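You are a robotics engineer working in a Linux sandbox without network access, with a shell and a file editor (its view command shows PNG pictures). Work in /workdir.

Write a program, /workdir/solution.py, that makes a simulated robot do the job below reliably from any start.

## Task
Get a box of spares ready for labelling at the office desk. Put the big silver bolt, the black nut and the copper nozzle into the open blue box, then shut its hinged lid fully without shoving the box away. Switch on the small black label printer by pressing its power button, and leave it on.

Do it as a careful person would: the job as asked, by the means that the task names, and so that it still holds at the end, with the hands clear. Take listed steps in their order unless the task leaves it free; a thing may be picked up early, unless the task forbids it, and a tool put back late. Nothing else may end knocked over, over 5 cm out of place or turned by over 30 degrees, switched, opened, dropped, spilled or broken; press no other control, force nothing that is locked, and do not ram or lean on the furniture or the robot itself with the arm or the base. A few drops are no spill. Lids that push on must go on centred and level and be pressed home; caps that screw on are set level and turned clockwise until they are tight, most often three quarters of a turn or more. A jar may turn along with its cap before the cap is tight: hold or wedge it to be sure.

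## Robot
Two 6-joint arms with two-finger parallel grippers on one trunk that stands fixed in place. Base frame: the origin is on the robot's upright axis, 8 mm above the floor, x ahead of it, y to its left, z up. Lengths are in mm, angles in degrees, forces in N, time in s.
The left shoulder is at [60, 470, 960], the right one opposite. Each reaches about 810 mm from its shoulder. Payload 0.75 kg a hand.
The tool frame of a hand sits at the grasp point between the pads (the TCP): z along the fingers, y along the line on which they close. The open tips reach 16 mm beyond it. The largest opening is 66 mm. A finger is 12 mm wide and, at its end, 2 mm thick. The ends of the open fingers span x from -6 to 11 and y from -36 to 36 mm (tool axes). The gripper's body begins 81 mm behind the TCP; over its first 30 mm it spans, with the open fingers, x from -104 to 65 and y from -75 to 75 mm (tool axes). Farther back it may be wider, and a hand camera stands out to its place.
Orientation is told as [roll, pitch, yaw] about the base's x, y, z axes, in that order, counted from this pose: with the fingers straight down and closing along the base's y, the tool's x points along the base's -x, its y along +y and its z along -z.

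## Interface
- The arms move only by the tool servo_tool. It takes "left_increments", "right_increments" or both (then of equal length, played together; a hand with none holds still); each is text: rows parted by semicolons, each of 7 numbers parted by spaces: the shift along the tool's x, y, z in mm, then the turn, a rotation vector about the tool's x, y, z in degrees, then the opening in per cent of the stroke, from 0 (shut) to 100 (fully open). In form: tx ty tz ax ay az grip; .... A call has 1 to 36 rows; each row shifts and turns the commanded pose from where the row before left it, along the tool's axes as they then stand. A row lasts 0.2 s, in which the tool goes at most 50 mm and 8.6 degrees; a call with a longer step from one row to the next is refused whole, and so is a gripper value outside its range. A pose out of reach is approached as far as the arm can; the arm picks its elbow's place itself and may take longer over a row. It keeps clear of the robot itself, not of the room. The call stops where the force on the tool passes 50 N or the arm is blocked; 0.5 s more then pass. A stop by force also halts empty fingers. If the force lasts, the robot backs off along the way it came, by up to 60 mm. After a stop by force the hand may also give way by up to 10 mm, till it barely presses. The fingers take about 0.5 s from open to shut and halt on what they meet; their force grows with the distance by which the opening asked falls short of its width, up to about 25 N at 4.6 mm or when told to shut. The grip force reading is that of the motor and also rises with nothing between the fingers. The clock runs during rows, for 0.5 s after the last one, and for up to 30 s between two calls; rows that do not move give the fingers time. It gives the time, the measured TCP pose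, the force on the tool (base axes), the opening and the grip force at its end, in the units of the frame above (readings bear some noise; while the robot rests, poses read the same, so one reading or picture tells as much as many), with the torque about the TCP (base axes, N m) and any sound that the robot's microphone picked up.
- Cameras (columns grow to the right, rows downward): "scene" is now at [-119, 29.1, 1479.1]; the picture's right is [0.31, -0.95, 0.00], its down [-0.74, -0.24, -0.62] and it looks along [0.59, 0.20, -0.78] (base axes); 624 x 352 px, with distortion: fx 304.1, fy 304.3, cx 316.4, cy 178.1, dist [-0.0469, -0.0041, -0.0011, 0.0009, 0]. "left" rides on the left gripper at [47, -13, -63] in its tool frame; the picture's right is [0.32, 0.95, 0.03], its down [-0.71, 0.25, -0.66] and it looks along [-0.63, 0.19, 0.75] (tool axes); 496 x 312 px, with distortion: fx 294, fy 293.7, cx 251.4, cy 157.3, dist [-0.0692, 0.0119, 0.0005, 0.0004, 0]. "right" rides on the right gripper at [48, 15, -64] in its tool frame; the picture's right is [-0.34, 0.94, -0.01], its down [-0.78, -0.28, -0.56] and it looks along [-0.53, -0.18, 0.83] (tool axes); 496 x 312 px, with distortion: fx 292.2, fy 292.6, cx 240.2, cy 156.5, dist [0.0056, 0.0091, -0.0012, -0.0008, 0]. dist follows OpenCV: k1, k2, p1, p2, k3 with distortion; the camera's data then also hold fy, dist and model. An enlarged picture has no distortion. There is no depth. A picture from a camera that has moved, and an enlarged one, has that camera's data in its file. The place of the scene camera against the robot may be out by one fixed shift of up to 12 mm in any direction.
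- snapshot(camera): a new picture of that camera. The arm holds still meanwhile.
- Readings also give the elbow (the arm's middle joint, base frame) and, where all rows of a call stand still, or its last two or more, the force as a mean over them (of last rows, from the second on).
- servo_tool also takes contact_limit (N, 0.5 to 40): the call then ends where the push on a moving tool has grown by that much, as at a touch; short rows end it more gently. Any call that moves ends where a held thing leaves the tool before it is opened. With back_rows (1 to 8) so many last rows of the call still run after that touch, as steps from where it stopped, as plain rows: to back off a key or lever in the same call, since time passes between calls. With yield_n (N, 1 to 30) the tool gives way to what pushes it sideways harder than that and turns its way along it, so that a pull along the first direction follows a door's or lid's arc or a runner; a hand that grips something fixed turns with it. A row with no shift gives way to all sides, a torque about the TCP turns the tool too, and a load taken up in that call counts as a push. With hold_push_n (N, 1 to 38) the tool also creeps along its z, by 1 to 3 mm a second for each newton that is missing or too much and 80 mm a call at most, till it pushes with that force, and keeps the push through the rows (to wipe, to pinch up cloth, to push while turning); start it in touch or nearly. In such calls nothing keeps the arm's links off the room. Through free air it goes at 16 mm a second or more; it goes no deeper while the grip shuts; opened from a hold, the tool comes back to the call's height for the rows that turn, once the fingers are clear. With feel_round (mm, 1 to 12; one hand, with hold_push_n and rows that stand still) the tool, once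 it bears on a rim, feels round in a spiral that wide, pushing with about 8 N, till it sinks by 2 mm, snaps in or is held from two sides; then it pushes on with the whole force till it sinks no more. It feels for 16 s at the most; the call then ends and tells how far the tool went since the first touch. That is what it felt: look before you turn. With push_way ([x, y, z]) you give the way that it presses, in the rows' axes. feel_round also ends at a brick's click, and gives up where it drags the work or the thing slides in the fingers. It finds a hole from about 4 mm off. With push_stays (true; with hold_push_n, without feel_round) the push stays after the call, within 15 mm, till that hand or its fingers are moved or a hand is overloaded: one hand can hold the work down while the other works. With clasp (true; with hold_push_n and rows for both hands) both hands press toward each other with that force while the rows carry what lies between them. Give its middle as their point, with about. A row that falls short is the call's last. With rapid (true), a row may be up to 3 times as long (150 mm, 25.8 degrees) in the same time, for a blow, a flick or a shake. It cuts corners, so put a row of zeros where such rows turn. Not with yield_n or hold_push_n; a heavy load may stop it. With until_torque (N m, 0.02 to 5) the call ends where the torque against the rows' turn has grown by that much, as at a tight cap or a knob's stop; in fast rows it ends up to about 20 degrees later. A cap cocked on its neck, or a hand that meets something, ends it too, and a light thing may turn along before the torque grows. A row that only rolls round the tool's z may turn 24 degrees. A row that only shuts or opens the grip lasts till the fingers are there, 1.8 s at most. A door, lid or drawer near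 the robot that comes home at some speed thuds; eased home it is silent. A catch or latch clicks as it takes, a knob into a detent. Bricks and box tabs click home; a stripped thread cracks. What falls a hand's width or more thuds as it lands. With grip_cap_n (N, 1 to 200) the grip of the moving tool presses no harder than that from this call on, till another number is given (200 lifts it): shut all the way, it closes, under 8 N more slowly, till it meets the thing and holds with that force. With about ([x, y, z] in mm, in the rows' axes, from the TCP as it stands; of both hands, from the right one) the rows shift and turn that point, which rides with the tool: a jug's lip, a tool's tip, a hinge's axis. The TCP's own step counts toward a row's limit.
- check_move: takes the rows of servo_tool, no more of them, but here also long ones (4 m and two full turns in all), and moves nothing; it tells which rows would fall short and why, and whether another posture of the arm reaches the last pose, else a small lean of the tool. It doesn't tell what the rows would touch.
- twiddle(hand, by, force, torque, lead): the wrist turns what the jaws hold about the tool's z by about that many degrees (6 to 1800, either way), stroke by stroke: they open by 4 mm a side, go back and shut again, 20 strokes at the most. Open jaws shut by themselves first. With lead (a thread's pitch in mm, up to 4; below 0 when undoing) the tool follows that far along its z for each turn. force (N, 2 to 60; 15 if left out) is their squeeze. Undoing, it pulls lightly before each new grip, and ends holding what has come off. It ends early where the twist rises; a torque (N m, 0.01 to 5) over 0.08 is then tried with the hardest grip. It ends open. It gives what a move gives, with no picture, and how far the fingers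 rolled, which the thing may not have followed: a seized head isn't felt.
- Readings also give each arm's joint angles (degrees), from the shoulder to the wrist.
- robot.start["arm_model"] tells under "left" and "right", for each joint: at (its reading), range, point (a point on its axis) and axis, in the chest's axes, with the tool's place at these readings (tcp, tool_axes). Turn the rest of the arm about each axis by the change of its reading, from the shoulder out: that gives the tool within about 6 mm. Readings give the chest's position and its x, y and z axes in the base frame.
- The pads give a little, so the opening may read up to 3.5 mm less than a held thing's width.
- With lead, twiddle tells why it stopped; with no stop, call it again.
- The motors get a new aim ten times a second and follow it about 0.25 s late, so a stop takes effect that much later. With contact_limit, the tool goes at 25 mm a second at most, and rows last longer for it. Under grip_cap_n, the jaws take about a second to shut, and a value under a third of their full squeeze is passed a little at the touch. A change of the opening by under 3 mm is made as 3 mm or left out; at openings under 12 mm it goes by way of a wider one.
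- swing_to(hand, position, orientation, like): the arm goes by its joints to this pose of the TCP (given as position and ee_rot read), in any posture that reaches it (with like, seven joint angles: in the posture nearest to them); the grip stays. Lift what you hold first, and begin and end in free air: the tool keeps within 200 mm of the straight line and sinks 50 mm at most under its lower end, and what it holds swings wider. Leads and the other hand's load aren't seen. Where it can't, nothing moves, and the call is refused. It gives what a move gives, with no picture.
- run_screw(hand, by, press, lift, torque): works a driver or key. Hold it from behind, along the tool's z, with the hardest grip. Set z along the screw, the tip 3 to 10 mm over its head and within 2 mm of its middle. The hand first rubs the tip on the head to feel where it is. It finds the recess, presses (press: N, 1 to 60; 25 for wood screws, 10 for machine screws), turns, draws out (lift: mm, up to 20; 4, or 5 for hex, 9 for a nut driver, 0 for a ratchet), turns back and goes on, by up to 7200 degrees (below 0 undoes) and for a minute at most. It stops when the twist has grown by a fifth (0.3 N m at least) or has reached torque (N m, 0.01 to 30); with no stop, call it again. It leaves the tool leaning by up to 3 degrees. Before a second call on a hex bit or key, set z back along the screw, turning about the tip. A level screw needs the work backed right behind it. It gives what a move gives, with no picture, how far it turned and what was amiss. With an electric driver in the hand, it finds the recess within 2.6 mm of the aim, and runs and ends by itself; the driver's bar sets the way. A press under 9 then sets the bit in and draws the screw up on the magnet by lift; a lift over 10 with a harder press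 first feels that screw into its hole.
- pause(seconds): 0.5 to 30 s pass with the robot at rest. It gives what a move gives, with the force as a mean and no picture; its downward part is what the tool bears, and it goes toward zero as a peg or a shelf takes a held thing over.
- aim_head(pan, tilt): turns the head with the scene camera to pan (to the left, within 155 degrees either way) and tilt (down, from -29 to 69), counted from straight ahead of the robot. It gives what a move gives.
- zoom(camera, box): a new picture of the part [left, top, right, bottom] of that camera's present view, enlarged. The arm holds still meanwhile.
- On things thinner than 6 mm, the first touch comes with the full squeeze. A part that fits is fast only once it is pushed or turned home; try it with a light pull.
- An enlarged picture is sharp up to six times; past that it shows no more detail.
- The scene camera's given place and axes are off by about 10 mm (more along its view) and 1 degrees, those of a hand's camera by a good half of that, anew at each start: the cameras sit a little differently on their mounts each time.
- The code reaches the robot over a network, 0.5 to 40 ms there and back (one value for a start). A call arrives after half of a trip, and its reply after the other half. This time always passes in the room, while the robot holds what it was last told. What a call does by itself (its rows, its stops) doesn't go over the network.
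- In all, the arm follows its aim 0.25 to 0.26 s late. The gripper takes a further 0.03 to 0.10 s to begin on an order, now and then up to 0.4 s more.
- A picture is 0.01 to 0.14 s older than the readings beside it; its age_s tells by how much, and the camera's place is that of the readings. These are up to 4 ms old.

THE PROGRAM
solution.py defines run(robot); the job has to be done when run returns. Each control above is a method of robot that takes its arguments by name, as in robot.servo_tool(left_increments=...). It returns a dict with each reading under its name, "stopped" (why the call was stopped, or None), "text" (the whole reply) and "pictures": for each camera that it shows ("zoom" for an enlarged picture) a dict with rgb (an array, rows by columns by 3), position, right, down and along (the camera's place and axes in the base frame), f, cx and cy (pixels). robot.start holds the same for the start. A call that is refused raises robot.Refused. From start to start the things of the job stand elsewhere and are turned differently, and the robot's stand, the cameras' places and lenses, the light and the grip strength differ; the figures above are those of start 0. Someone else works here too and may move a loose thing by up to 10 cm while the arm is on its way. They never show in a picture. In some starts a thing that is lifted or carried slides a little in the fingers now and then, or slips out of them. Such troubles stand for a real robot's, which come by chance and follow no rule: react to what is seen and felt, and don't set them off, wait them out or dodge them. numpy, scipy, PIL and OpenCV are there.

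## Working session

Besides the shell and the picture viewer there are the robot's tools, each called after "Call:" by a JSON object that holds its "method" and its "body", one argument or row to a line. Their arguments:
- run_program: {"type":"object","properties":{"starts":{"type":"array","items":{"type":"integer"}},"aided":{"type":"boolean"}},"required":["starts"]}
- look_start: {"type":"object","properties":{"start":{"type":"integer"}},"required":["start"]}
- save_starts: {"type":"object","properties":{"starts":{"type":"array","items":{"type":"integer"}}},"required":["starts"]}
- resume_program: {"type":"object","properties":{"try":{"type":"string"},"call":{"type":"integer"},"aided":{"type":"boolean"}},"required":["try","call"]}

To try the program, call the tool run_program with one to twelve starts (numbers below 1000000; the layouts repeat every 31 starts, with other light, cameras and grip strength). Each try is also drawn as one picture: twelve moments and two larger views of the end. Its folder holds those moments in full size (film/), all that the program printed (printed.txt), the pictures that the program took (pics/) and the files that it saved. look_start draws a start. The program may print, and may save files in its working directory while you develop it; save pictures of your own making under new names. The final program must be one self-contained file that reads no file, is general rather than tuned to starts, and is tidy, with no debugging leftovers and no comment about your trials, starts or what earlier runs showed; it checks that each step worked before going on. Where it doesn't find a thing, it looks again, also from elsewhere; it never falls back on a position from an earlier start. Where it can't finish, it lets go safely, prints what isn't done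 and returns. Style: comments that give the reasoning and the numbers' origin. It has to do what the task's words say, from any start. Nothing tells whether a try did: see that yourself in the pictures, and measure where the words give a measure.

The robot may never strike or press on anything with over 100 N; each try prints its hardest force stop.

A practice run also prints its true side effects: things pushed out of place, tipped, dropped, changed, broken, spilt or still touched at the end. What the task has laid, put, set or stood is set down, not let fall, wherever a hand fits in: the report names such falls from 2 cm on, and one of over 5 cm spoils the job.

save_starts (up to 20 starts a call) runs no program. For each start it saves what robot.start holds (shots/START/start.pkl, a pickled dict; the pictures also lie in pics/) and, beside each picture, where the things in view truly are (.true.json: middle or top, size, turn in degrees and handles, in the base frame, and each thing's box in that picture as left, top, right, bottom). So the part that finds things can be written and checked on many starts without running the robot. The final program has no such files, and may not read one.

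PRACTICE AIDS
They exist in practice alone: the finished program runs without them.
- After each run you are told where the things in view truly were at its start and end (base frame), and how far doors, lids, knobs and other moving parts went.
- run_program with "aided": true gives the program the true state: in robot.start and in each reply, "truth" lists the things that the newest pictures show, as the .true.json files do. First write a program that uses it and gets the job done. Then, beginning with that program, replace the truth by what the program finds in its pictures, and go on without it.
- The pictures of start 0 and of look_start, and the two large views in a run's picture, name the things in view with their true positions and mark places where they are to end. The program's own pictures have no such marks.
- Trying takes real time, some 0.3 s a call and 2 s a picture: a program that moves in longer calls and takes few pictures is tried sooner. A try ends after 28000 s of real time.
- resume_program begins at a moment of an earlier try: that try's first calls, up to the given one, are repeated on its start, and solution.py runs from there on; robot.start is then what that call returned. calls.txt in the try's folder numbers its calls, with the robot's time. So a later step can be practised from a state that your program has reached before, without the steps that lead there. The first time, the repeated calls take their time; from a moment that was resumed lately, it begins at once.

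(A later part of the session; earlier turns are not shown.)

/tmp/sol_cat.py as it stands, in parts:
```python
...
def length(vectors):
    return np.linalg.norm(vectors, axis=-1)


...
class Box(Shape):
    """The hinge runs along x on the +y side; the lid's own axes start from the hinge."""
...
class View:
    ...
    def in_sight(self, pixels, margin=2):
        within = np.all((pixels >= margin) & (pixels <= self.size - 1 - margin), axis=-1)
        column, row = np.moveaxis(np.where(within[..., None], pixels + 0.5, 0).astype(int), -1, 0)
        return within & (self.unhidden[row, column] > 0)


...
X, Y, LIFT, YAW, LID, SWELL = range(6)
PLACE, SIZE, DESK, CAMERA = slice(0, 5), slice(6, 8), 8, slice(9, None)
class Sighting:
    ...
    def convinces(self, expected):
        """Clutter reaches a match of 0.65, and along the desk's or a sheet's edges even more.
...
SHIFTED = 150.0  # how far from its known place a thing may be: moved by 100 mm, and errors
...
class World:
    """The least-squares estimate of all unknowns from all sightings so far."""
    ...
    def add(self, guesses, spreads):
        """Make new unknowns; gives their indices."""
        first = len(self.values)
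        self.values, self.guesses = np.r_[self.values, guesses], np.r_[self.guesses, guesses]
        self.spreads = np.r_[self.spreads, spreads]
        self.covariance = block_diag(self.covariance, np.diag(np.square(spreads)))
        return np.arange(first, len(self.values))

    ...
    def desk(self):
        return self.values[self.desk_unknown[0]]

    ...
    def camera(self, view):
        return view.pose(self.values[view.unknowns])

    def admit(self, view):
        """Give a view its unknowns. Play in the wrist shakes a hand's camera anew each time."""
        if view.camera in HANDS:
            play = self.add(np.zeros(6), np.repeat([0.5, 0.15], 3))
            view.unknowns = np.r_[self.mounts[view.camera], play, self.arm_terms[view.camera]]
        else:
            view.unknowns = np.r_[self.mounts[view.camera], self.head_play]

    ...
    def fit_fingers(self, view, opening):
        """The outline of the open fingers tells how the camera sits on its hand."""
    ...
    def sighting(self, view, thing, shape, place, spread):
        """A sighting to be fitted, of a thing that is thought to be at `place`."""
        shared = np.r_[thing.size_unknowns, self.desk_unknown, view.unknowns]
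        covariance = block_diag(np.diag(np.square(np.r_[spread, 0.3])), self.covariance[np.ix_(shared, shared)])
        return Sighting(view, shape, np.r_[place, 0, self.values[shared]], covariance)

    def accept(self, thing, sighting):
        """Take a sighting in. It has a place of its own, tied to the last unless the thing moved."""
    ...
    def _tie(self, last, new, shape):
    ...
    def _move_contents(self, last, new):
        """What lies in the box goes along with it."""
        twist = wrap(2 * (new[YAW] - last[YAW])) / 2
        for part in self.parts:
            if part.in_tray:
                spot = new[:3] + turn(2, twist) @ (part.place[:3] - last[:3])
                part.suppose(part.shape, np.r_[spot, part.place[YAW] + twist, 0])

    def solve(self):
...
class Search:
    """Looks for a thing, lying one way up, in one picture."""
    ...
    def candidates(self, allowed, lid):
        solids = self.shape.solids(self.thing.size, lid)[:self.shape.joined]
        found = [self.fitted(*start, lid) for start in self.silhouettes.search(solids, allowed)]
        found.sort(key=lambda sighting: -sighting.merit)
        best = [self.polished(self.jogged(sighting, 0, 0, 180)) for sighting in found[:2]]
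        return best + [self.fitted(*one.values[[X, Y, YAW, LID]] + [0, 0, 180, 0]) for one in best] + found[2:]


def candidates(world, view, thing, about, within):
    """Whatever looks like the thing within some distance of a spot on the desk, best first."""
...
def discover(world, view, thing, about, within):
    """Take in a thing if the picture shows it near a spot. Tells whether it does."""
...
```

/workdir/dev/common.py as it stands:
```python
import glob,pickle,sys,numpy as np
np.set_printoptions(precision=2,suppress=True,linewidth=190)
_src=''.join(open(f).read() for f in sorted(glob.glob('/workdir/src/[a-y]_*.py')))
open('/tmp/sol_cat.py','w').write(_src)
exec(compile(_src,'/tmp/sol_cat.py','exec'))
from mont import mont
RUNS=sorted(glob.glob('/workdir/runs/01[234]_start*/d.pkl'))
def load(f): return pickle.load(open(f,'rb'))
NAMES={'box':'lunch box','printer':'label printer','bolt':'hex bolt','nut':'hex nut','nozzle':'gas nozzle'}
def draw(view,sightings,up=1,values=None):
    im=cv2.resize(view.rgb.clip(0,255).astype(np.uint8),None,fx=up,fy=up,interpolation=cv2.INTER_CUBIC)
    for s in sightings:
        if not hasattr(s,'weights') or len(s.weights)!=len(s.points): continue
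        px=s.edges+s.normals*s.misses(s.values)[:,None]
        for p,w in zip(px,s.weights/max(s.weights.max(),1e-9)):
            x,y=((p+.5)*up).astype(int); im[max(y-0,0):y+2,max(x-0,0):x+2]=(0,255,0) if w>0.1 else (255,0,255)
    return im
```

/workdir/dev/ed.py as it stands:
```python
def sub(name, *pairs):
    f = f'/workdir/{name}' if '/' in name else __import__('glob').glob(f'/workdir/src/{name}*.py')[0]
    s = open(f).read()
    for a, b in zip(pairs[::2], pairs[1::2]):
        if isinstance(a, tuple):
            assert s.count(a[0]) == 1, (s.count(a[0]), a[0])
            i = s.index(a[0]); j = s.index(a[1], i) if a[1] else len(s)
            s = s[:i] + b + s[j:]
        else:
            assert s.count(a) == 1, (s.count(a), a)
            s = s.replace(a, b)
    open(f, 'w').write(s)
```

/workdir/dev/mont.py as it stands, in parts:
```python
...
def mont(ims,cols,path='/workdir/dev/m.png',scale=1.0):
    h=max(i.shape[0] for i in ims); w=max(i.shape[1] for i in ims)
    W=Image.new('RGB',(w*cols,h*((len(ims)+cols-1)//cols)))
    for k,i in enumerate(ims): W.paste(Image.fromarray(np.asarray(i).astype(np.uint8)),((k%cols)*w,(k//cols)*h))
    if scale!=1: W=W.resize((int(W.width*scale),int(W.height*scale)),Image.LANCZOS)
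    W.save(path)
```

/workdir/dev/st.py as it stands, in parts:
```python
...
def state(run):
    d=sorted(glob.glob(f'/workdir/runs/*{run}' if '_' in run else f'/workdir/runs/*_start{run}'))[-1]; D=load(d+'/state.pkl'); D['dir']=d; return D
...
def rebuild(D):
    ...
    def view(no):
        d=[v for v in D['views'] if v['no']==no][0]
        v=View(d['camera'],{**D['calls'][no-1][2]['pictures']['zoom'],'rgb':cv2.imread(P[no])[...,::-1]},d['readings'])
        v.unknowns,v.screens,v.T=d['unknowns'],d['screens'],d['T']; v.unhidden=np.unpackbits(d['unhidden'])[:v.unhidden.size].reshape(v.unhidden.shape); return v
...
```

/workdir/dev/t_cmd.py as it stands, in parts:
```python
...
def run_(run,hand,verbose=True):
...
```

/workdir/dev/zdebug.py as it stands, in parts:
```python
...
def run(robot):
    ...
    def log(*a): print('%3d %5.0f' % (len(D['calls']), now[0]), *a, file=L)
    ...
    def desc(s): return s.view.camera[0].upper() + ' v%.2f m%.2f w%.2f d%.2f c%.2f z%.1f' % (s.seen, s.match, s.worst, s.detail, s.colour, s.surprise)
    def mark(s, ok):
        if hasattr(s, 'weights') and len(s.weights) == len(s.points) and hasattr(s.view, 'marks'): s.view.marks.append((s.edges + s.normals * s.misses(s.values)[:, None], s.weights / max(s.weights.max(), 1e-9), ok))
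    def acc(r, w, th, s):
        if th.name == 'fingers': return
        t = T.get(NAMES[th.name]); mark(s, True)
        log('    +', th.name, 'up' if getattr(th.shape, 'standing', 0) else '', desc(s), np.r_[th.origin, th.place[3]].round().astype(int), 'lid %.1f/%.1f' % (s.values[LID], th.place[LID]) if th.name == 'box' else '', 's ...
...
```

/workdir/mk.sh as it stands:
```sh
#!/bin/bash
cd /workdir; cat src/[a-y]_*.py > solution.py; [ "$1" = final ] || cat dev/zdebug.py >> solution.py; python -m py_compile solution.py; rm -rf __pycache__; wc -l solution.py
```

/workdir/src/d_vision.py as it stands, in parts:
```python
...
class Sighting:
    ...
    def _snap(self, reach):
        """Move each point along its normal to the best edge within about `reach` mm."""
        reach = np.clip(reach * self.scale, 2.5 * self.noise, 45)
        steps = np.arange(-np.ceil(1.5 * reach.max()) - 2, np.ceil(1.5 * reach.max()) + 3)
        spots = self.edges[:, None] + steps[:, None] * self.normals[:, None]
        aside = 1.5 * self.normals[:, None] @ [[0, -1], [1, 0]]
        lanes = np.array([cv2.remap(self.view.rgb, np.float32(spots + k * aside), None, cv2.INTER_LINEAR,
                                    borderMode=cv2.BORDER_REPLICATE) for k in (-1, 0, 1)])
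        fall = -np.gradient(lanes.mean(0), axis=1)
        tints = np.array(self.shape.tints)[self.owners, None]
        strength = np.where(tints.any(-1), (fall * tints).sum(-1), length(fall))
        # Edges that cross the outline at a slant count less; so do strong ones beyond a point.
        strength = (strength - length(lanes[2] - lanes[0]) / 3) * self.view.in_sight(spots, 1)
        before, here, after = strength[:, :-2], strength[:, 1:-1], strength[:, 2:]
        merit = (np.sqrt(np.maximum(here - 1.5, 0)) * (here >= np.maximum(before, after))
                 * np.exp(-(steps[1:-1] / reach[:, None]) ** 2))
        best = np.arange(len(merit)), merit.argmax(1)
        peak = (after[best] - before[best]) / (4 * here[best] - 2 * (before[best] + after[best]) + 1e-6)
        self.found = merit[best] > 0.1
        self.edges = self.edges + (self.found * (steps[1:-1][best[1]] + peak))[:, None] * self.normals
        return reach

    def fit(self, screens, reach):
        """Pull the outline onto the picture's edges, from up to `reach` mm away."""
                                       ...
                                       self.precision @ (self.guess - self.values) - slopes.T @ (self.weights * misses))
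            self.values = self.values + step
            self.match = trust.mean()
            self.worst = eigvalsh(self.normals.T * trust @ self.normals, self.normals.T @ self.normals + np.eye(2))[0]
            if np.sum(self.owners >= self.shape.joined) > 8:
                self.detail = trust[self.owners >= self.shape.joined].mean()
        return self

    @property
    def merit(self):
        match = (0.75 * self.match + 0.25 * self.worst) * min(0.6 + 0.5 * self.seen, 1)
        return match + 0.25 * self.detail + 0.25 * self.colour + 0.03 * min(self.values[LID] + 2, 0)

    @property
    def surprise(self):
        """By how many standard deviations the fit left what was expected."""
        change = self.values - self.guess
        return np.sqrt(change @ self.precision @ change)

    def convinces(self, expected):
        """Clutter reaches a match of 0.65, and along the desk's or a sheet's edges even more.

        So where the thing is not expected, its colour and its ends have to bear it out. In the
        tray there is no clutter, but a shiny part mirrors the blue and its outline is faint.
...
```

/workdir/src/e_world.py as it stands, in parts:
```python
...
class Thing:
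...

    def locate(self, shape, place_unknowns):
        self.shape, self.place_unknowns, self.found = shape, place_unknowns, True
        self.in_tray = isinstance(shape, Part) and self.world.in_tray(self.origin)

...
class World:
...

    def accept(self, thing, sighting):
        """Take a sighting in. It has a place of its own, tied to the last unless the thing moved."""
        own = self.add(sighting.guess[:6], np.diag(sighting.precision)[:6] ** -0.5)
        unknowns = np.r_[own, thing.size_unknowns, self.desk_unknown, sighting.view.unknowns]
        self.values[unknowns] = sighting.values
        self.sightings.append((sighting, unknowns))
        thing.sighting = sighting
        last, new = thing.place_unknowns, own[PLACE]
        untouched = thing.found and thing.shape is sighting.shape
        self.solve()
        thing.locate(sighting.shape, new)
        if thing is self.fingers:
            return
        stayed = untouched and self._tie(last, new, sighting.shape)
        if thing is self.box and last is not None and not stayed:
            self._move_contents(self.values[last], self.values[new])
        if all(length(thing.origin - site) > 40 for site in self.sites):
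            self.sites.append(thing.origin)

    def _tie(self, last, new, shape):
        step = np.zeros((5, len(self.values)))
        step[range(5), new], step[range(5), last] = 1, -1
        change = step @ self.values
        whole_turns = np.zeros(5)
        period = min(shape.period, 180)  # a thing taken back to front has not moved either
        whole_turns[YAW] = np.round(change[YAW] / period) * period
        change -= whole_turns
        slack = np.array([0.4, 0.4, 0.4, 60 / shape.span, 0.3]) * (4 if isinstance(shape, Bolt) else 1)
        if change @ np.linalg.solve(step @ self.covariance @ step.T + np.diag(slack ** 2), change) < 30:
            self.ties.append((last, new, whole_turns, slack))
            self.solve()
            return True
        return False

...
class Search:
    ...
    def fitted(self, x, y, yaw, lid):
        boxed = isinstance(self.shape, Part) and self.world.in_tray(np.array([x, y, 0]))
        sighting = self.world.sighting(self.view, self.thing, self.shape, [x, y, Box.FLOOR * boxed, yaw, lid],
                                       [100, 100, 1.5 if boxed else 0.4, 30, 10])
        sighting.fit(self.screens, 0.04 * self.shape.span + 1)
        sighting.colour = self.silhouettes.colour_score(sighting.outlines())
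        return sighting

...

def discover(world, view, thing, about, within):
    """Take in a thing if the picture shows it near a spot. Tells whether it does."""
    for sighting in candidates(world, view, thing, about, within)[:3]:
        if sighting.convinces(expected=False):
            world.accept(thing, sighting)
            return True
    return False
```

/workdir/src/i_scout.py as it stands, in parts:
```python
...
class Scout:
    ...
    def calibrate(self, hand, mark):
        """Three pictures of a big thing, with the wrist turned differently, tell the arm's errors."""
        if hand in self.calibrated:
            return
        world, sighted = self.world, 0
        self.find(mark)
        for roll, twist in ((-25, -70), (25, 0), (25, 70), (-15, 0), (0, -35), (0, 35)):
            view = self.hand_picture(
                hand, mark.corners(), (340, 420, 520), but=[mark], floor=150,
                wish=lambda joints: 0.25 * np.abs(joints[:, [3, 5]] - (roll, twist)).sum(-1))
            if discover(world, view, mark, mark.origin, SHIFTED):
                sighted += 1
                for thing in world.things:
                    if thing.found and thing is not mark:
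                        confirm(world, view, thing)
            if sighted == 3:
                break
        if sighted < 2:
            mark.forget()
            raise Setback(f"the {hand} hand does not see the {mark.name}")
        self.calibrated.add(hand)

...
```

```bash
cd /workdir/dev && cat > t_cmd3.py <<'E'
from t_cmd import *
np.set_printoptions(precision=1)
o=run_('12','right')
for x in o:
    if x[0] in (241,243,245,247,249,251,253,255,256): print(x[0],'dq',x[2],'tau',x[3])
o=run_('14','left')
for x in o:
    if 133<=x[0]<=143 and x[0]%2: print(x[0],'dq',x[2],'tau',x[3])
E
python t_cmd3.py; for d in ../runs/02[12]_*; do echo -n "${d##*start}: "; grep -B3 "pressed True" $d/log.txt | grep " at " | head -1 | cut -c14-; done
```

```text
241 dq [ 0.3  4.  -6.7 -0.9  4.9  0.6] tau [-0.9 -2.3 -6.5 -0.1 -4.3  0.1]
243 dq [ 0.3  4.  -6.3 -1.2  4.3  0.8] tau [-0.8 -1.2 -5.8 -0.2 -4.2  0. ]
245 dq [ 0.4  3.9 -5.1 -1.2  4.4  0.8] tau [-0.5  5.   3.9 -0.   1.3  0.1]
247 dq [ 0.5  3.8 -4.1 -1.3  4.7  0.9] tau [ 0.4  8.1  9.4 -0.1  4.4 -0.1]
249 dq [ 0.5  4.  -3.6 -1.4  4.9  0.9] tau [ 0.4 10.2 11.1  0.   5.1 -0. ]
251 dq [ 0.6  4.5 -3.6 -1.5  5.1  1.1] tau [ 0.  11.2 11.6 -0.1  5.1 -0.1]
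253 dq [ 0.6  4.7 -3.1 -1.6  4.7  1.1] tau [ 0.7 13.2 12.1 -0.   4.9 -0.1]
255 dq [ 0.8  5.3 -3.3 -1.1  5.3  0.5] tau [ 0.8 13.9 11.3  0.1  4.4 -0. ]
256 dq [ 0.8  2.2 -7.6 -0.8  5.7  0.6] tau [ 1.  -4.7 -3.5  0.3 -1.   0. ]
133 dq [-0.  -3.3  0.6 -0.1 -0.5 -0. ] tau [ 0.3  0.5  5.6  0.1  4.7 -0. ]
135 dq [-0.5 -0.3  1.  -0.  -0.7 -0.2] tau [-0.4  3.8  0.5 -0.1 -1.3  0. ]
137 dq [-0.7 -0.1  1.4 -0.2 -0.5 -0.8] tau [-0.2  7.7  5.1 -0.2  1.5 -0.1]
139 dq [-0.8  0.5  1.2  0.3 -0.  -0.7] tau [-1.  10.7 10.1 -0.2  4.3  0. ]
141 dq [-0.7  1.   1.4  0.1  0.1 -0.5] tau [-1.1 13.2 11.1 -0.2  4.1  0.1]
143 dq [-0.7  1.3  1.8 -0.  -0.1 -0.4] tau [-1.6 15.4 12.4 -0.4  4.4  0. ]
0:    at [-0.5 -2.4  2.1] F [-2.7  0.  10.6]
1:    at [1.3 0.5 1.2] F [ 9.6 -2.6 16.8]
2:    at [ 0.7 -1.3  1.5] F [ 1.2 -1.1 22.1]
24: 3: 5:    at [-5.5 -0.2 27.1] F [ 0.   1.1 -7.8]
6:    at [-0.2 -1.7 -0. ] F [ 0.5 -3.9 12.1]
7:    at [ 1.5 -1.2 -1.5] F [ 5.7 -3.7 25.2]
10:    at [ 0.2 -0.2  0.4] F [3.9 1.8 6.2]
11:    at [ 1.  -1.5  0.3] F [17.4 -7.6 29.8]
12: 13: 14:    at [-3.5  2.7 27.4] F [-17.4  10.5  -1.1]
24:    at [-0.  -1.2  0. ] F [-0.9 -0.7 12. ]
3:    at [ 1.3  0.8 -0.9] F [ 3.4  1.5 27. ]
5:    at [-3.1 -2.6 28. ] F [-1.7  1.2 -8.4]
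8: 9: 
```

```bash
cd /workdir/dev && cat > t_fz.py <<'E'
from st import *
F=[]
for d in sorted(glob.glob('/workdir/runs/02[12]_*')):
    try: D=load(d+'/state.pkl')
    except Exception: continue
    C=D['calls']
    for a,b in zip(C,C[1:]):
        if b[0]=='zoom' and a[0]=='servo_tool' and '9' not in d[-2:]:
            h=[k for k in a[1] if 'incr' in k][0].split('_')[0]; F.append((a[2][h+'_contact_force'][2],a[2][h+'_joint angles'][3]))
F=np.array(F); print(len(F),np.percentile(F[:,0],[0,1,10,50,90,99,100])); print(F[F[:,0]>11].T)
E
python t_fz.py; awk '$1>=12 && $1<=62' ../runs/022_start13/log.txt | cut -c1-175
```

```text
519 [-15.   -13.09  -9.    -0.8    6.32  10.45  15.1 ]
[[ 12.5  11.9  15.1]
 [ 56.4 104.6  63.1]]
 12    18     ? printer S v1.00 m0.89 w0.82 d0.95 c0.61 z0.3 [ 734.9 -128.6  283.9] |
 13    18     ? printer S v1.00 m0.96 w0.93 d0.98 c0.61 z0.5 [ 730.7 -128.3  283.6] |
 13    18     + printer  S v1.00 m0.96 w0.93 d0.98 c0.61 z0.5 [ 731 -128  765  284]  s1.000 new 
 14    18     ? bolt S v1.00 m0.91 w0.84 d0.40 c0.55 z1.0 [400.2  14.9 179.3] | S v0.97 m0.79 w0.44 d0.40 c0.34 z1.0 [798.9 184.1 311.7] |
 15    18     ? bolt S v1.00 m0.89 w0.85 d1.00 c0.51 z1.0 [399.5  14.5 179.3] |
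 15    18     + bolt  S v1.00 m0.89 w0.85 d1.00 c0.51 z1.0 [400  14 765 179]  s1.059 new err [-11.5  -6.5  10.3]
 16    18     ? nut S v1.00 m0.96 w0.91 d0.93 c0.82 z1.2 [289.5 174.7  22.7] | S v1.00 m0.80 w0.51 d0.40 c0.19 z3.6 [523.1 -47.6 267.6] |
 17    18     ? nut S v1.00 m0.99 w0.98 d0.99 c0.80 z1.3 [288.7 173.8 201.7] |
 17    18     + nut up S v1.00 m0.99 w0.98 d0.99 c0.80 z1.3 [289 174 766 202]  s1.076 new err [-12.3  -6.2  10.9]
 18    18     ? nozzle S v1.00 m0.94 w0.84 d0.40 c0.83 z0.8 [522.8 -46.3  -1.1] |
 19    18     ? nozzle S v1.00 m0.96 w0.91 d0.97 c0.88 z0.3 [521.9 -46.8 340.8] |
 19    18     + nozzle up S v1.00 m0.96 w0.91 d0.97 c0.88 z0.3 [522 -47 766 341]  s1.017 new err [-13.1  -4.8  10.9]
 19    18 pack bolt
 19    18     plan left c5+17 tilt 20/26 lying [ 624.  159.    4. -126.    0.]
 19    18 inspect left bolt 
 22    43     ? box L v1.00 m0.79 w0.72 d0.40 c0.65 z4.1 [666.5 123.5  46.9] |
 22    43     + box  L v1.00 m0.79 w0.72 d0.40 c0.65 z4.1 [666 124 793  47] lid 119.0/119.0 s1.046 new err [ 54.5 -62.5  38.1]
 22    43     - printer L v1.00 m0.24 w0.11 d0.11 c0.01 z0.5
 22    43     - bolt L v0.80 m0.28 w0.17 d0.40 c-0.35 z0.3
 22    43     - nozzle L v1.00 m0.04 w0.00 d0.40 c-0.50 z0.0
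 25    51     ? box L v0.78 m0.71 w0.64 d0.40 c0.63 z0.6 [679.7 175.3  53.6] |
 25    51     + box  L v0.78 m0.71 w0.64 d0.40 c0.63 z0.6 [680 175 793  54] lid 115.8/115.8 s1.046 new err [ 67.7 -10.8  37.9]
 25    51     - printer L v0.71 m0.06 w0.05 d0.06 c-0.25 z0.1
 27    55     ? box L v1.00 m0.67 w0.63 d0.40 c0.85 z1.0 [663.5 147.   51.7] |
 27    55     + box  L v1.00 m0.67 w0.63 d0.40 c0.85 z1.0 [663 147 792  52] lid 117.7/117.7 s1.046 new err [ 51.4 -39.   36.9]
 32    65     - bolt L v1.00 m0.27 w0.18 d0.16 c-0.67 z0.3
 32    65     ? bolt L v0.97 m0.66 w0.56 d0.74 c0.28 z1.2 [412.   -9.7 176.4] | L v1.00 m0.51 w0.46 d0.63 c0.25 z0.5 [306.9  34.8 309. ] |
 34    68     - bolt L v1.00 m0.23 w0.19 d0.18 c-0.58 z0.2
 34    68     ? bolt L v1.00 m0.67 w0.54 d0.40 c0.49 z4.1 [409.6 -26.3 176.4] | L v0.85 m0.35 w0.32 d0.40 c0.41 z1.4 [ 447.8 -163.6  133.8] |
 34    68   SETBACK in inspect the bolt is not where it was
 34    68 pack bolt
 35    68     ? bolt S v0.80 m0.87 w0.82 d0.40 c0.47 z0.1 [393.1  14.4 179.2] |
 36    68     ? bolt S v0.81 m0.92 w0.88 d0.99 c0.46 z0.4 [393.   16.6 181.9] |
 36    68     + bolt  S v0.81 m0.92 w0.88 d0.99 c0.46 z0.4 [393  17 792 182]  s1.060 new err [-18.   -4.4  36.8]
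 36    68     plan left c6+77 tilt 16/30 lying [638. 114.   4. -14.   0.]
 36    68 park left  
 40    91     plan left c4+0 tilt 10/16 lying [ 383.   67.    0. -179.    0.]
 40    91 inspect left bolt 
 44   104     - bolt L v1.00 m0.11 w0.05 d0.06 c-0.54 z0.2
 44   104     ? bolt L v1.00 m0.71 w0.63 d0.78 c0.48 z2.0 [411.8  -7.3 182. ] |
 49   109     - bolt L v1.00 m0.11 w0.09 d0.11 c-0.51 z0.4
 49   109     ? bolt L v1.00 m0.71 w0.54 d0.40 c0.51 z3.2 [408.6 -23.1 180.1] | L v0.32 m0.87 w0.76 d0.40 c0.33 z0.5 [532.6 260.9 410.2] |
 49   109   SETBACK in inspect the bolt is not where it was
 49   109 pack bolt
 50   109     ? bolt S v1.00 m0.32 w0.22 d0.14 c0.18 z0.3 [382.  -82.9 312.9] | S v1.00 m0.32 w0.23 d0.00 c0.17 z0.2 [ 484.4 -193.7  132.7] |
 50   109 search bolt  
 50   109 park left  
 54   123 park right  
 56   124     ? bolt S v1.00 m0.91 w0.88 d0.40 c0.51 z0.6 [392.9  14.6 179.5] | S v0.97 m0.65 w0.08 d0.40 c0.41 z0.6 [573.7 280.8  51.3] |
 57   124     ? bolt S v1.00 m0.90 w0.88 d1.00 c0.51 z0.4 [392.8  14.3 179.4] |
 57   124     + bolt  S v1.00 m0.90 w0.88 d1.00 c0.51 z0.4 [393  14 792 179]  s1.060 new err [-18.2  -6.7  36.8]
 57   124     plan left c9+77 tilt 16/30 lying [638. 114.   4. -14.   0.]
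 57   124     plan left c4+0 tilt 10/16 lying [ 384.   67.    0. -179.    0.]
 57   124 inspect left bolt 
```

```bash
cd /workdir/dev && awk '$1<12' ../runs/022_start13/log.txt | cut -c1-175; python show.py 3 13:10,11,22,25,27,13; python -c "
from st import *
D=state('13'); T=D['views'][8]['T']
for k in ('lunch box','lunch box lid'): print(T[k])"
```

```text
  3     0 park left  
  6     8 park right  
 10    18     ? box S v1.00 m0.80 w0.74 d0.40 c0.72 z1.3 [607.1 177.5  50. ] |
 11    18     ? box S v1.00 m0.81 w0.72 d0.40 c0.73 z1.6 [599.6 183.1  48.8] |
 11    18     + box  S v1.00 m0.81 w0.72 d0.40 c0.73 z1.6 [600 183 763  49] lid 104.5/104.5 s1.051 new err [-12.4  -2.9   7.6]
{'name': 'lunch box', 'centre': [612.0, 186.0, 778.0], 'size': [220.0, 145.0, 45.0], 'yaw': 48.0, 'tilt': 0, 'foot_top_z': [755.0, 801.0]}
{'name': 'lunch box lid', 'centre': [525.0, 264.0, 871.0], 'handles': [[523.0, 265.0, 945.0]], 'moves': 'turns', 'axis': [-0.66, -0.75, 0.0], 'pivot': [557.0, 235.0, 802.0], 'now': 105.0, 'shut_open': [0.0, 105.0]}
```

View /workdir/dev/m.png

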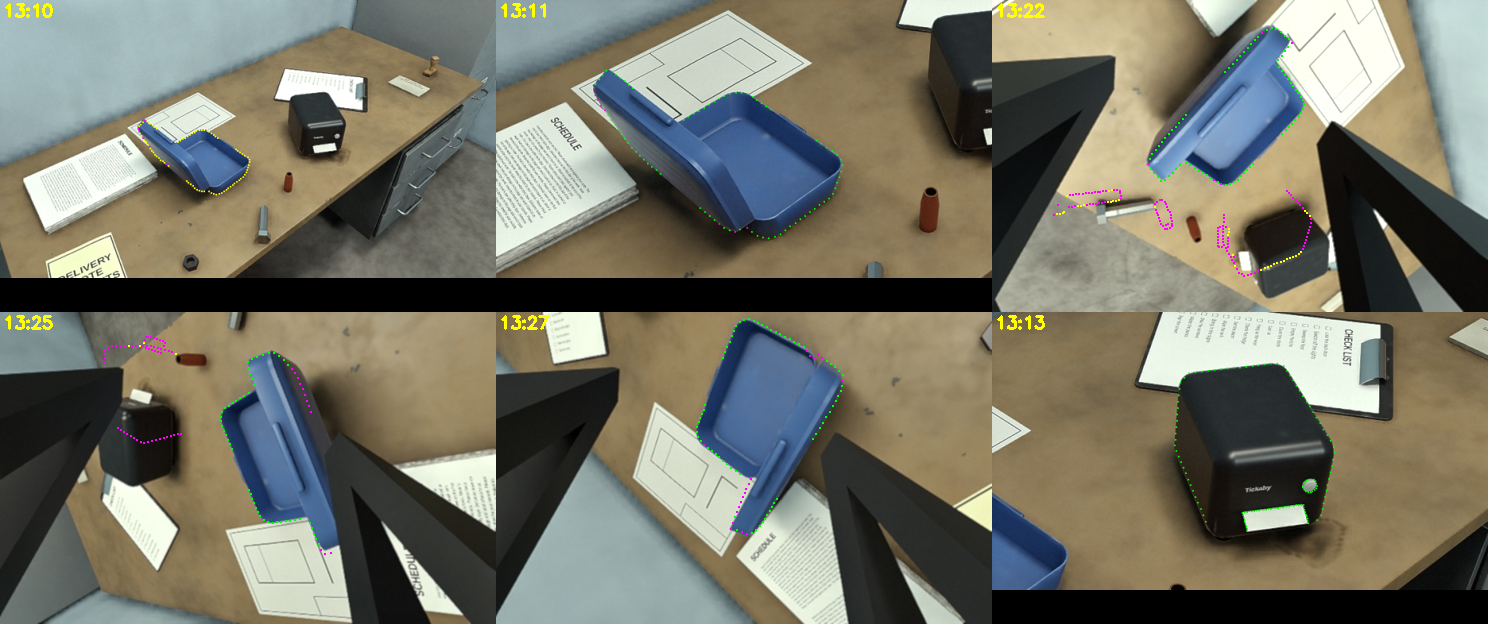

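```bash
cd /workdir/dev && cat ../runs/02[12]_start{0,1,2,3,5,6,7,10,11,12,14,24}/log.txt 2>/dev/null | grep " + " | grep -oE "\+ \w+ .* z[0-9.]+" | awk '{z=substr($NF,2); n++; if (z+0>1.9) printf "%s %s; ", $2,z} END {print "\n" n}'; cat > t_box.py <<'E'
import os; os.environ['OMP_NUM_THREADS']=os.environ['OPENBLAS_NUM_THREADS']='1'
from st import *
import re
from multiprocessing import Pool
def job(d):
    """replay survey + calibration views of a run with a fresh world"""
    D=state(d.split('/')[-1]); _,view=rebuild(D); w=World(); out=d.split('/')[-1]+' '
    def fresh(no):
        v=view(no); w.admit(v); return v
    for no in (2,3):
        v=fresh(no); v.unhidden[:]=1; w.fit_fingers(v,66.)
    lines=[l.split() for l in open(d+'/log.txt') if ' + ' in l]; n=0; V={}
    for l in lines:
        no=int(l[0]); th=[t for t in w.things if t.name==l[3]][0]
        if no not in V: V[no]=fresh(no)
        v=V[no]; t=D['views'][min(len(D['views'])-1,18)]['T'].get(NAMES[th.name]); t=v.T.get(NAMES[th.name],t)
        if t is None or (v.camera!='scene' and th is not w.box): continue
        ok=discover(w,v,th,np.r_[t['centre'][:2],w.desk],100); s=th.sighting
        if th is w.box:
            out+='| %s m%.2f z%.1f lid %.0f dz %.0f '%(v.camera[0],s.match,s.surprise,s.values[LID],w.desk-t['foot_top_z'][0]) if ok else '| FAIL '
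            n+=v.camera!='scene'
            if n==3: break
    return out
if __name__=='__main__':
    ds=[d for d in sorted(glob.glob('/workdir/runs/02[12]_*')) if os.path.exists(d+'/state.pkl') and (len(sys.argv)<2 or d.split('start')[1] in sys.argv[1:])]
    with Pool(2) as p: print('\n'.join(p.map(job,ds,1)))
E
python t_box.py 13 9 10 11 0 1
python - <<'E'
from ed import sub
sub('d_','''        strength = (strength - length(lanes[2] - lanes[0]) / 3) * self.view.in_sight(spots, 1)
''','''        strength = (strength - length(lanes[2] - lanes[0]) / 3) * self.view.in_sight(spots, 1)
        if isinstance(self.shape, Box):  # an edge with blue beyond it only parts light from shade
            beyond = spots + (np.maximum(3 * self.scale, 4)[:, None] * self.normals)[:, None]
            strength *= 1 - cv2.remap(self.view.blueness, np.float32(beyond), None, cv2.INTER_LINEAR)
''')
E
echo; python t_box.py
```

```text
bolt 3.9; box 2.0; box 2.0; bolt 2.1; nozzle 2.3; bolt 2.6; box 3.5; printer 4.8; bolt 2.2; bolt 2.6; printer 2.2; box 2.3; box 2.0; nozzle 2.0; bolt 3.0; box 2.0; printer 2.1; nozzle 2.9; printer 2.8; printer 2.3; nut 2.1; box 2.5; bolt 2.2; bolt 2.3; nut 2.1; bolt 3.3; printer 2.2; box 2.5; 
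584
021_start0 | s m0.83 z1.6 lid 106 dz 13 | l m0.82 z1.4 lid 106 dz -5 | l m0.79 z0.6 lid 106 dz -7 | l m0.88 z0.6 lid 105 dz -7 
021_start1 | s m0.85 z2.0 lid 104 dz 4 | l m0.92 z1.8 lid 106 dz 10 | l m0.81 z1.0 lid 105 dz 5 | l m0.98 z0.5 lid 105 dz 4 
022_start10 | s m0.90 z2.0 lid 105 dz 13 | r m0.97 z0.6 lid 106 dz -2 | r m0.95 z0.8 lid 106 dz 1 | r m0.94 z0.4 lid 105 dz 2 
022_start11 | s m0.68 z1.6 lid 109 dz 6 | l m0.77 z1.1 lid 104 dz 2 | l m0.76 z1.0 lid 106 dz 3 | l m0.79 z0.6 lid 105 dz 4 
022_start13 | s m0.81 z1.6 lid 105 dz 8 | l m0.78 z4.1 lid 119 dz 38 | l m0.71 z0.7 lid 116 dz 38 | l m0.69 z1.0 lid 118 dz 36 
022_start9 | s m0.83 z1.1 lid 105 dz -0 | l m0.85 z1.5 lid 105 dz 3 | l m0.93 z1.2 lid 105 dz 4 | l m0.96 z0.3 lid 104 dz 4 

021_start0 | s m0.85 z1.5 lid 105 dz 14 | l m0.82 z1.4 lid 106 dz -5 | l m0.78 z0.6 lid 106 dz -7 | l m0.88 z0.6 lid 105 dz -7 
021_start1 | s m0.85 z1.5 lid 104 dz 4 | l m0.92 z1.8 lid 106 dz 10 | l m0.82 z1.0 lid 105 dz 5 | l m0.98 z0.5 lid 105 dz 4 
021_start2 | s m0.90 z0.3 lid 106 dz -5 | l m0.95 z0.8 lid 105 dz -1 | l m0.88 z0.3 lid 105 dz 0 | l m0.91 z0.3 lid 105 dz 0 
021_start24 | s m0.89 z0.8 lid 106 dz 5 | r m0.74 z0.8 lid 105 dz 3 | r m0.87 z0.6 lid 105 dz 4 | r m0.91 z0.7 lid 104 dz 3 
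021_start3 | s m0.94 z1.1 lid 105 dz -15 | l m0.87 z1.2 lid 104 dz -7 | l m0.94 z0.7 lid 104 dz -6 | l m0.92 z0.7 lid 105 dz -4 
021_start5 | s m0.96 z0.7 lid 105 dz -8 | l m0.91 z1.3 lid 104 dz 5 | l m0.77 z0.9 lid 105 dz 2 | l m0.96 z0.5 lid 104 dz 3 
021_start6 | s m0.70 z2.0 lid 109 dz 6 | l m0.88 z0.6 lid 104 dz 4 | l m0.92 z0.9 lid 105 dz 4 | l m0.90 z0.9 lid 105 dz 4 
021_start7 | s m0.81 z1.7 lid 105 dz -9 | l m0.86 z1.8 lid 111 dz 6 | l m0.86 z0.8 lid 107 dz 14 | l m0.97 z1.0 lid 107 dz 12 
022_start10 | s m0.90 z1.6 lid 105 dz 12 | r m0.98 z0.5 lid 106 dz -2 | r m0.95 z0.8 lid 106 dz 1 | r m0.94 z0.3 lid 105 dz 2 
022_start11 | s m0.76 z1.5 lid 106 dz 10 | l m0.77 z1.2 lid 104 dz -3 | l m0.77 z1.0 lid 105 dz -1 | l m0.79 z0.4 lid 105 dz -1 
022_start12 | s m0.84 z1.7 lid 103 dz -10 | r m0.96 z1.1 lid 105 dz -1 | r m0.90 z0.9 lid 105 dz 3 | r m0.89 z1.0 lid 105 dz 6 
022_start13 | s m0.81 z1.6 lid 105 dz 8 | l m0.78 z4.1 lid 119 dz 38 | l m0.71 z0.6 lid 116 dz 38 | l m0.68 z1.0 lid 118 dz 36 
022_start14 | s m0.87 z1.0 lid 106 dz -6 | l m0.91 z1.9 lid 106 dz 1 | l m0.88 z0.6 lid 105 dz -1 | l m0.90 z0.8 lid 105 dz 1 
022_start24 | s m0.89 z0.8 lid 106 dz 5 | r m0.78 z0.9 lid 105 dz 1 | r m0.87 z0.7 lid 105 dz 3 | r m0.91 z0.4 lid 104 dz 3 
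022_start3 | s m0.94 z1.1 lid 105 dz -15 | l m0.88 z1.1 lid 104 dz -10 | l m0.95 z0.7 lid 104 dz -7 | l m0.92 z0.7 lid 105 dz -5 
022_start5 | s m0.97 z0.8 lid 105 dz -8 | l m0.90 z1.0 lid 105 dz 3 | l m0.76 z1.1 lid 105 dz -0 | l m0.96 z0.7 lid 104 dz -0 
022_start9 | s m0.82 z1.0 lid 105 dz -0 | l m0.85 z1.5 lid 105 dz 3 | l m0.93 z1.2 lid 105 dz 5 | l m0.96 z0.3 lid 104 dz 5 
```

```bash
cd /workdir/dev && grep -c "blue beyond" ../src/d_vision.py; cat > t1.py <<'E'
from st import *
D=state('13'); _,view=rebuild(D); w=World()
def fresh(no):
    v=view(no); w.admit(v); return v
for no in (2,3):
    v=fresh(no); v.unhidden[:]=1; w.fit_fingers(v,66.)
v0=fresh(11); discover(w,v0,w.box,np.r_[612,186,w.desk],100)
v=fresh(22)
c=candidates(w,v,w.box,w.box.origin,150)
S=Search(w,v,w.box,w.box.shape,w.box.origin)
s=w.sighting(v,w.box,w.box.shape,np.r_[612,186,0,48,105],[30,30,.4,5,1.5]); s.fit(S.screens,25)
print(c[0].values[:9],c[0].match,s.values[:9],s.match,s.surprise)
ims=[draw(v,c[:1],2)[:400,250:700],draw(v,[s],2)[:400,250:700],cv2.resize(np.uint8(np.dstack([v.blueness*255]*3)),None,fx=2,fy=2)[:400,250:700]]
mont(ims,3,scale=1)
print(v.rgb[85,170:215:4].round())
E
python t1.py
```

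```text
1
[662.09 127.78   0.03  46.85 119.13  -0.08   1.03   1.   801.58] 0.7818814321853784 [607.69 182.85  -0.01  47.04 104.96  -0.04   1.06   1.   751.14] 0.7840401352220148 1.087836082437193
[[129. 113.  85.]
 [120. 105.  78.]
 [110.  97.  71.]
 [101.  89.  65.]
 [ 92.  81.  60.]
 [ 78.  67.  48.]
 [ 65.  56.  40.]
 [ 58.  50.  35.]
 [ 53.  45.  32.]
 [ 72.  67.  62.]
 [ 94.  92.  94.]
 [ 87.  86.  90.]]
```

View /workdir/dev/m.png

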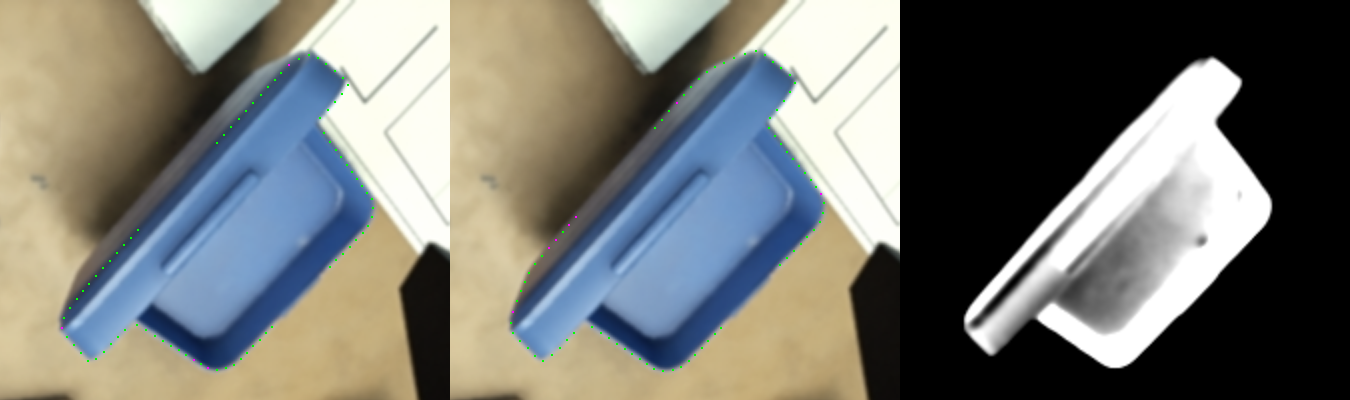

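```bash
cd /workdir/dev && python - <<'E'
import json,glob,collections
print(collections.Counter(t['now'] for f in glob.glob('/workdir/shots/*/pics/000_scene.true.json') for t in json.load(open(f))['things'] if t['name']=='lunch box lid'))
from ed import sub
sub('d_','''        return match + 0.25 * self.detail + 0.25 * self.colour + 0.03 * min(self.values[LID] + 2, 0)
''','''        oddness = 0.1 * max(self.surprise - 2.5, 0) + 0.03 * max(-2 - self.values[LID], 0)
        return match + 0.25 * self.detail + 0.25 * self.colour - oddness
''')
sub('e_','''        sighting = self.world.sighting(self.view, self.thing, self.shape, [x, y, Box.FLOOR * boxed, yaw, lid],
                                       [100, 100, 1.5 if boxed else 0.4, 30, 10])
''','''        sighting = self.world.sighting(self.view, self.thing, self.shape, [x, y, Box.FLOOR * boxed, yaw, lid],
                                       [100, 100, 1.5 if boxed else 0.4, 30, self.thing.lid_doubt])
''',
'''    def locate(self, shape, place_unknowns):''','''    @property
    def lid_doubt(self):
        """Seen edge-on, the lid mirrors the desk and misleads, so its known angle has to count."""
        if not self.found:
            return 10.0
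        return min(1.5 + np.sqrt(np.diag(self.world.covariance)[self.place_unknowns[LID]]), 10.0)

    def locate(self, shape, place_unknowns):''',
('''    def accept(self, thing, sighting):''','''    def _tie('''),'''    def accept(self, thing, sighting, unmoved=False):
        """Take a sighting in. It has a place of its own, tied to the last unless the thing moved.

        If the thing is held to be `unmoved`, a sighting that says otherwise is dropped instead.
        """
        own = self.add(sighting.guess[:6], np.diag(sighting.precision)[:6] ** -0.5)
        unknowns = np.r_[own, thing.size_unknowns, self.desk_unknown, sighting.view.unknowns]
        self.values[unknowns] = sighting.values
        self.sightings.append((sighting, unknowns))
        self.solve()
        if thing is self.fingers:
            return
        last, new = thing.place_unknowns, own[PLACE]
        stayed = thing.found and thing.shape is sighting.shape and self._tie(last, new, thing.shape)
        if unmoved and not stayed:
            self.sightings.pop()
            self.solve()
            return
        thing.sighting = sighting
        thing.locate(sighting.shape, new)
        if thing is self.box and last is not None and not stayed:
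            self._move_contents(self.values[last], self.values[new])
        if all(length(thing.origin - site) > 40 for site in self.sites):
            self.sites.append(thing.origin)

''',
('def discover(',None),'''def discover(world, view, thing, about, within, unmoved=False):
    """Take in a thing if the picture shows it near a spot. Tells whether it does."""
    for sighting in candidates(world, view, thing, about, within)[:3]:
        if sighting.convinces(expected=False):
            world.accept(thing, sighting, unmoved)
            return thing.sighting is sighting
    return False


''')
sub('i_','''            if discover(world, view, mark, mark.origin, SHIFTED):
''','''            if discover(world, view, mark, mark.origin, SHIFTED, unmoved=True):
''')
sub('dev/zdebug.py','''    def acc(r, w, th, s):
        if th.name == 'fingers': return
''','''    def acc(r, w, th, s, *a, **k):
        if th.name == 'fingers': return
        if th.sighting is not s: return log('    DROPPED', th.name, desc(s))
''')
E
sed -i 's/ok=discover(w,v,th,np.r_\[t\[.centre.\]\[:2\],w.desk\],100)/ok=discover(w,v,th,np.r_[t["centre"][:2],w.desk],100,v.camera!="scene")/' t_box.py; python t_box.py
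```

```text
Counter({105.0: 40})
021_start0 | s m0.85 z1.5 lid 105 dz 14 | l m0.82 z1.4 lid 106 dz -5 | l m0.78 z0.6 lid 106 dz -7 | l m0.88 z0.6 lid 105 dz -7 
021_start1 | s m0.85 z1.5 lid 104 dz 4 | l m0.92 z1.8 lid 105 dz 10 | l m0.81 z1.0 lid 105 dz 5 | l m0.98 z0.6 lid 105 dz 3 
021_start2 | s m0.90 z0.3 lid 106 dz -5 | l m0.95 z1.0 lid 105 dz -1 | l m0.87 z0.3 lid 105 dz 0 | l m0.91 z0.3 lid 105 dz 0 
021_start24 | s m0.89 z0.8 lid 106 dz 5 | r m0.74 z0.8 lid 105 dz 3 | r m0.88 z0.6 lid 105 dz 4 | r m0.91 z0.9 lid 104 dz 3 
021_start3 | s m0.94 z1.1 lid 105 dz -15 | l m0.87 z1.2 lid 105 dz -7 | l m0.95 z0.8 lid 104 dz -6 | l m0.92 z0.7 lid 105 dz -4 
021_start5 | s m0.96 z0.7 lid 105 dz -8 | l m0.91 z1.2 lid 104 dz 5 | l m0.77 z0.9 lid 105 dz 2 | l m0.96 z0.7 lid 104 dz 3 
021_start6 | s m0.70 z2.0 lid 109 dz 6 | l m0.87 z1.6 lid 105 dz 4 | l m0.92 z0.8 lid 106 dz 5 | l m0.90 z1.0 lid 106 dz 4 
021_start7 | s m0.81 z1.7 lid 105 dz -9 | FAIL | FAIL | l m0.98 z1.5 lid 106 dz 0 
022_start10 | s m0.90 z1.6 lid 105 dz 12 | r m0.97 z0.5 lid 105 dz -2 | r m0.95 z0.8 lid 106 dz 1 | r m0.94 z0.3 lid 105 dz 2 
022_start11 | s m0.76 z1.5 lid 106 dz 10 | l m0.77 z1.3 lid 105 dz -4 | l m0.77 z1.1 lid 105 dz -2 | l m0.79 z0.4 lid 105 dz -1 
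022_start12 | s m0.83 z1.7 lid 103 dz -10 | r m0.96 z1.1 lid 105 dz -1 | r m0.90 z0.9 lid 105 dz 4 | r m0.89 z1.0 lid 105 dz 6 
022_start13 | s m0.81 z1.6 lid 105 dz 8 | l m0.79 z1.2 lid 105 dz -1 | l m0.86 z0.6 lid 106 dz 0 | l m0.89 z0.3 lid 105 dz 1 
022_start14 | s m0.87 z1.0 lid 106 dz -6 | l m0.92 z1.9 lid 106 dz 1 | l m0.89 z0.5 lid 105 dz -1 | l m0.90 z0.9 lid 105 dz 1 
022_start24 | s m0.89 z0.8 lid 106 dz 5 | r m0.78 z0.9 lid 105 dz 1 | r m0.87 z0.6 lid 105 dz 3 | r m0.91 z0.7 lid 104 dz 3 
022_start3 | s m0.94 z1.1 lid 105 dz -15 | l m0.89 z1.1 lid 104 dz -9 | l m0.95 z0.7 lid 104 dz -7 | l m0.93 z0.7 lid 105 dz -5 
022_start5 | s m0.97 z0.8 lid 105 dz -8 | l m0.90 z1.0 lid 105 dz 3 | l m0.76 z1.2 lid 105 dz -0 | l m0.96 z0.8 lid 104 dz -0 
022_start9 | s m0.82 z1.0 lid 105 dz -0 | l m0.85 z1.5 lid 105 dz 3 | l m0.93 z1.2 lid 105 dz 5 | l m0.96 z0.4 lid 104 dz 5 
```

```bash
cd /workdir/dev && python - <<'E'
from ed import sub
sub('e_',('''    @property
    def lid_doubt''','''    def locate'''),'',
'''        sighting = self.world.sighting(self.view, self.thing, self.shape, [x, y, Box.FLOOR * boxed, yaw, lid],
                                       [100, 100, 1.5 if boxed else 0.4, 30, self.thing.lid_doubt])
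''','''        # A lid past upright lies on its stop. That has to count: edge-on, it mirrors the desk.
        spread = [100, 100, 1.5 if boxed else 0.4, 30, 1.5 if lid > 95 else 10]
        place = [x, y, Box.FLOOR * boxed, yaw, lid]
        sighting = self.world.sighting(self.view, self.thing, self.shape, place, spread)
''')
E
python t_box.py 7 6 11 13; grep -E "\+ box" ../runs/021_start7/log.txt | head -5 | cut -c1-140; python show.py 4 7:$(grep -E "\+ box" ../runs/021_start7/log.txt | head -4 | awk '{printf "%s,",$1}' | sed 's/,$//')
```

```text
021_start6 | s m0.71 z1.2 lid 109 dz 7 | l m0.87 z0.9 lid 105 dz 4 | l m0.92 z0.9 lid 106 dz 4 | l m0.89 z0.9 lid 106 dz 4 
021_start7 | s m0.81 z1.7 lid 105 dz -8 | l m0.85 z2.2 lid 103 dz -7 | l m0.89 z1.1 lid 104 dz -3 | l m0.95 z0.9 lid 105 dz -2 
022_start11 | s m0.74 z1.7 lid 105 dz 11 | l m0.77 z1.3 lid 105 dz -2 | l m0.77 z1.0 lid 105 dz -1 | l m0.79 z0.4 lid 105 dz -0 
022_start13 | s m0.81 z1.6 lid 105 dz 8 | l m0.79 z1.2 lid 105 dz -1 | l m0.86 z0.7 lid 106 dz -0 | l m0.89 z0.3 lid 105 dz 1 
 12    19     + box  S v1.00 m0.79 w0.72 d0.40 c0.89 z2.3 [531 251 743  37] lid 104.8/104.8 s0.961 new err [19.7 -6.6 -7.2]
 23    41     + box  L v1.00 m0.86 w0.81 d0.40 c0.90 z2.0 [526 224 757  38] lid 111.3/111.3 s0.926 new err [ 14.7 -34.4   7.5]
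 26    47     + box  L v0.78 m0.85 w0.72 d0.40 c0.80 z0.7 [504 243 766  37] lid 107.8/108.0 s0.923 tied err [ -6.5 -14.9  15.8]
 28    51     + box  L v0.93 m0.98 w0.95 d0.40 c0.80 z0.9 [502 245 765  37] lid 106.6/107.0 s0.919 tied err [ -8.7 -12.7  15.4]
 56    88     + box  L v0.74 m0.97 w0.94 d0.40 c0.65 z1.0 [501 248 761  37] lid 106.0/106.3 s0.920 tied err [-9.6 -9.9 10.5]
```

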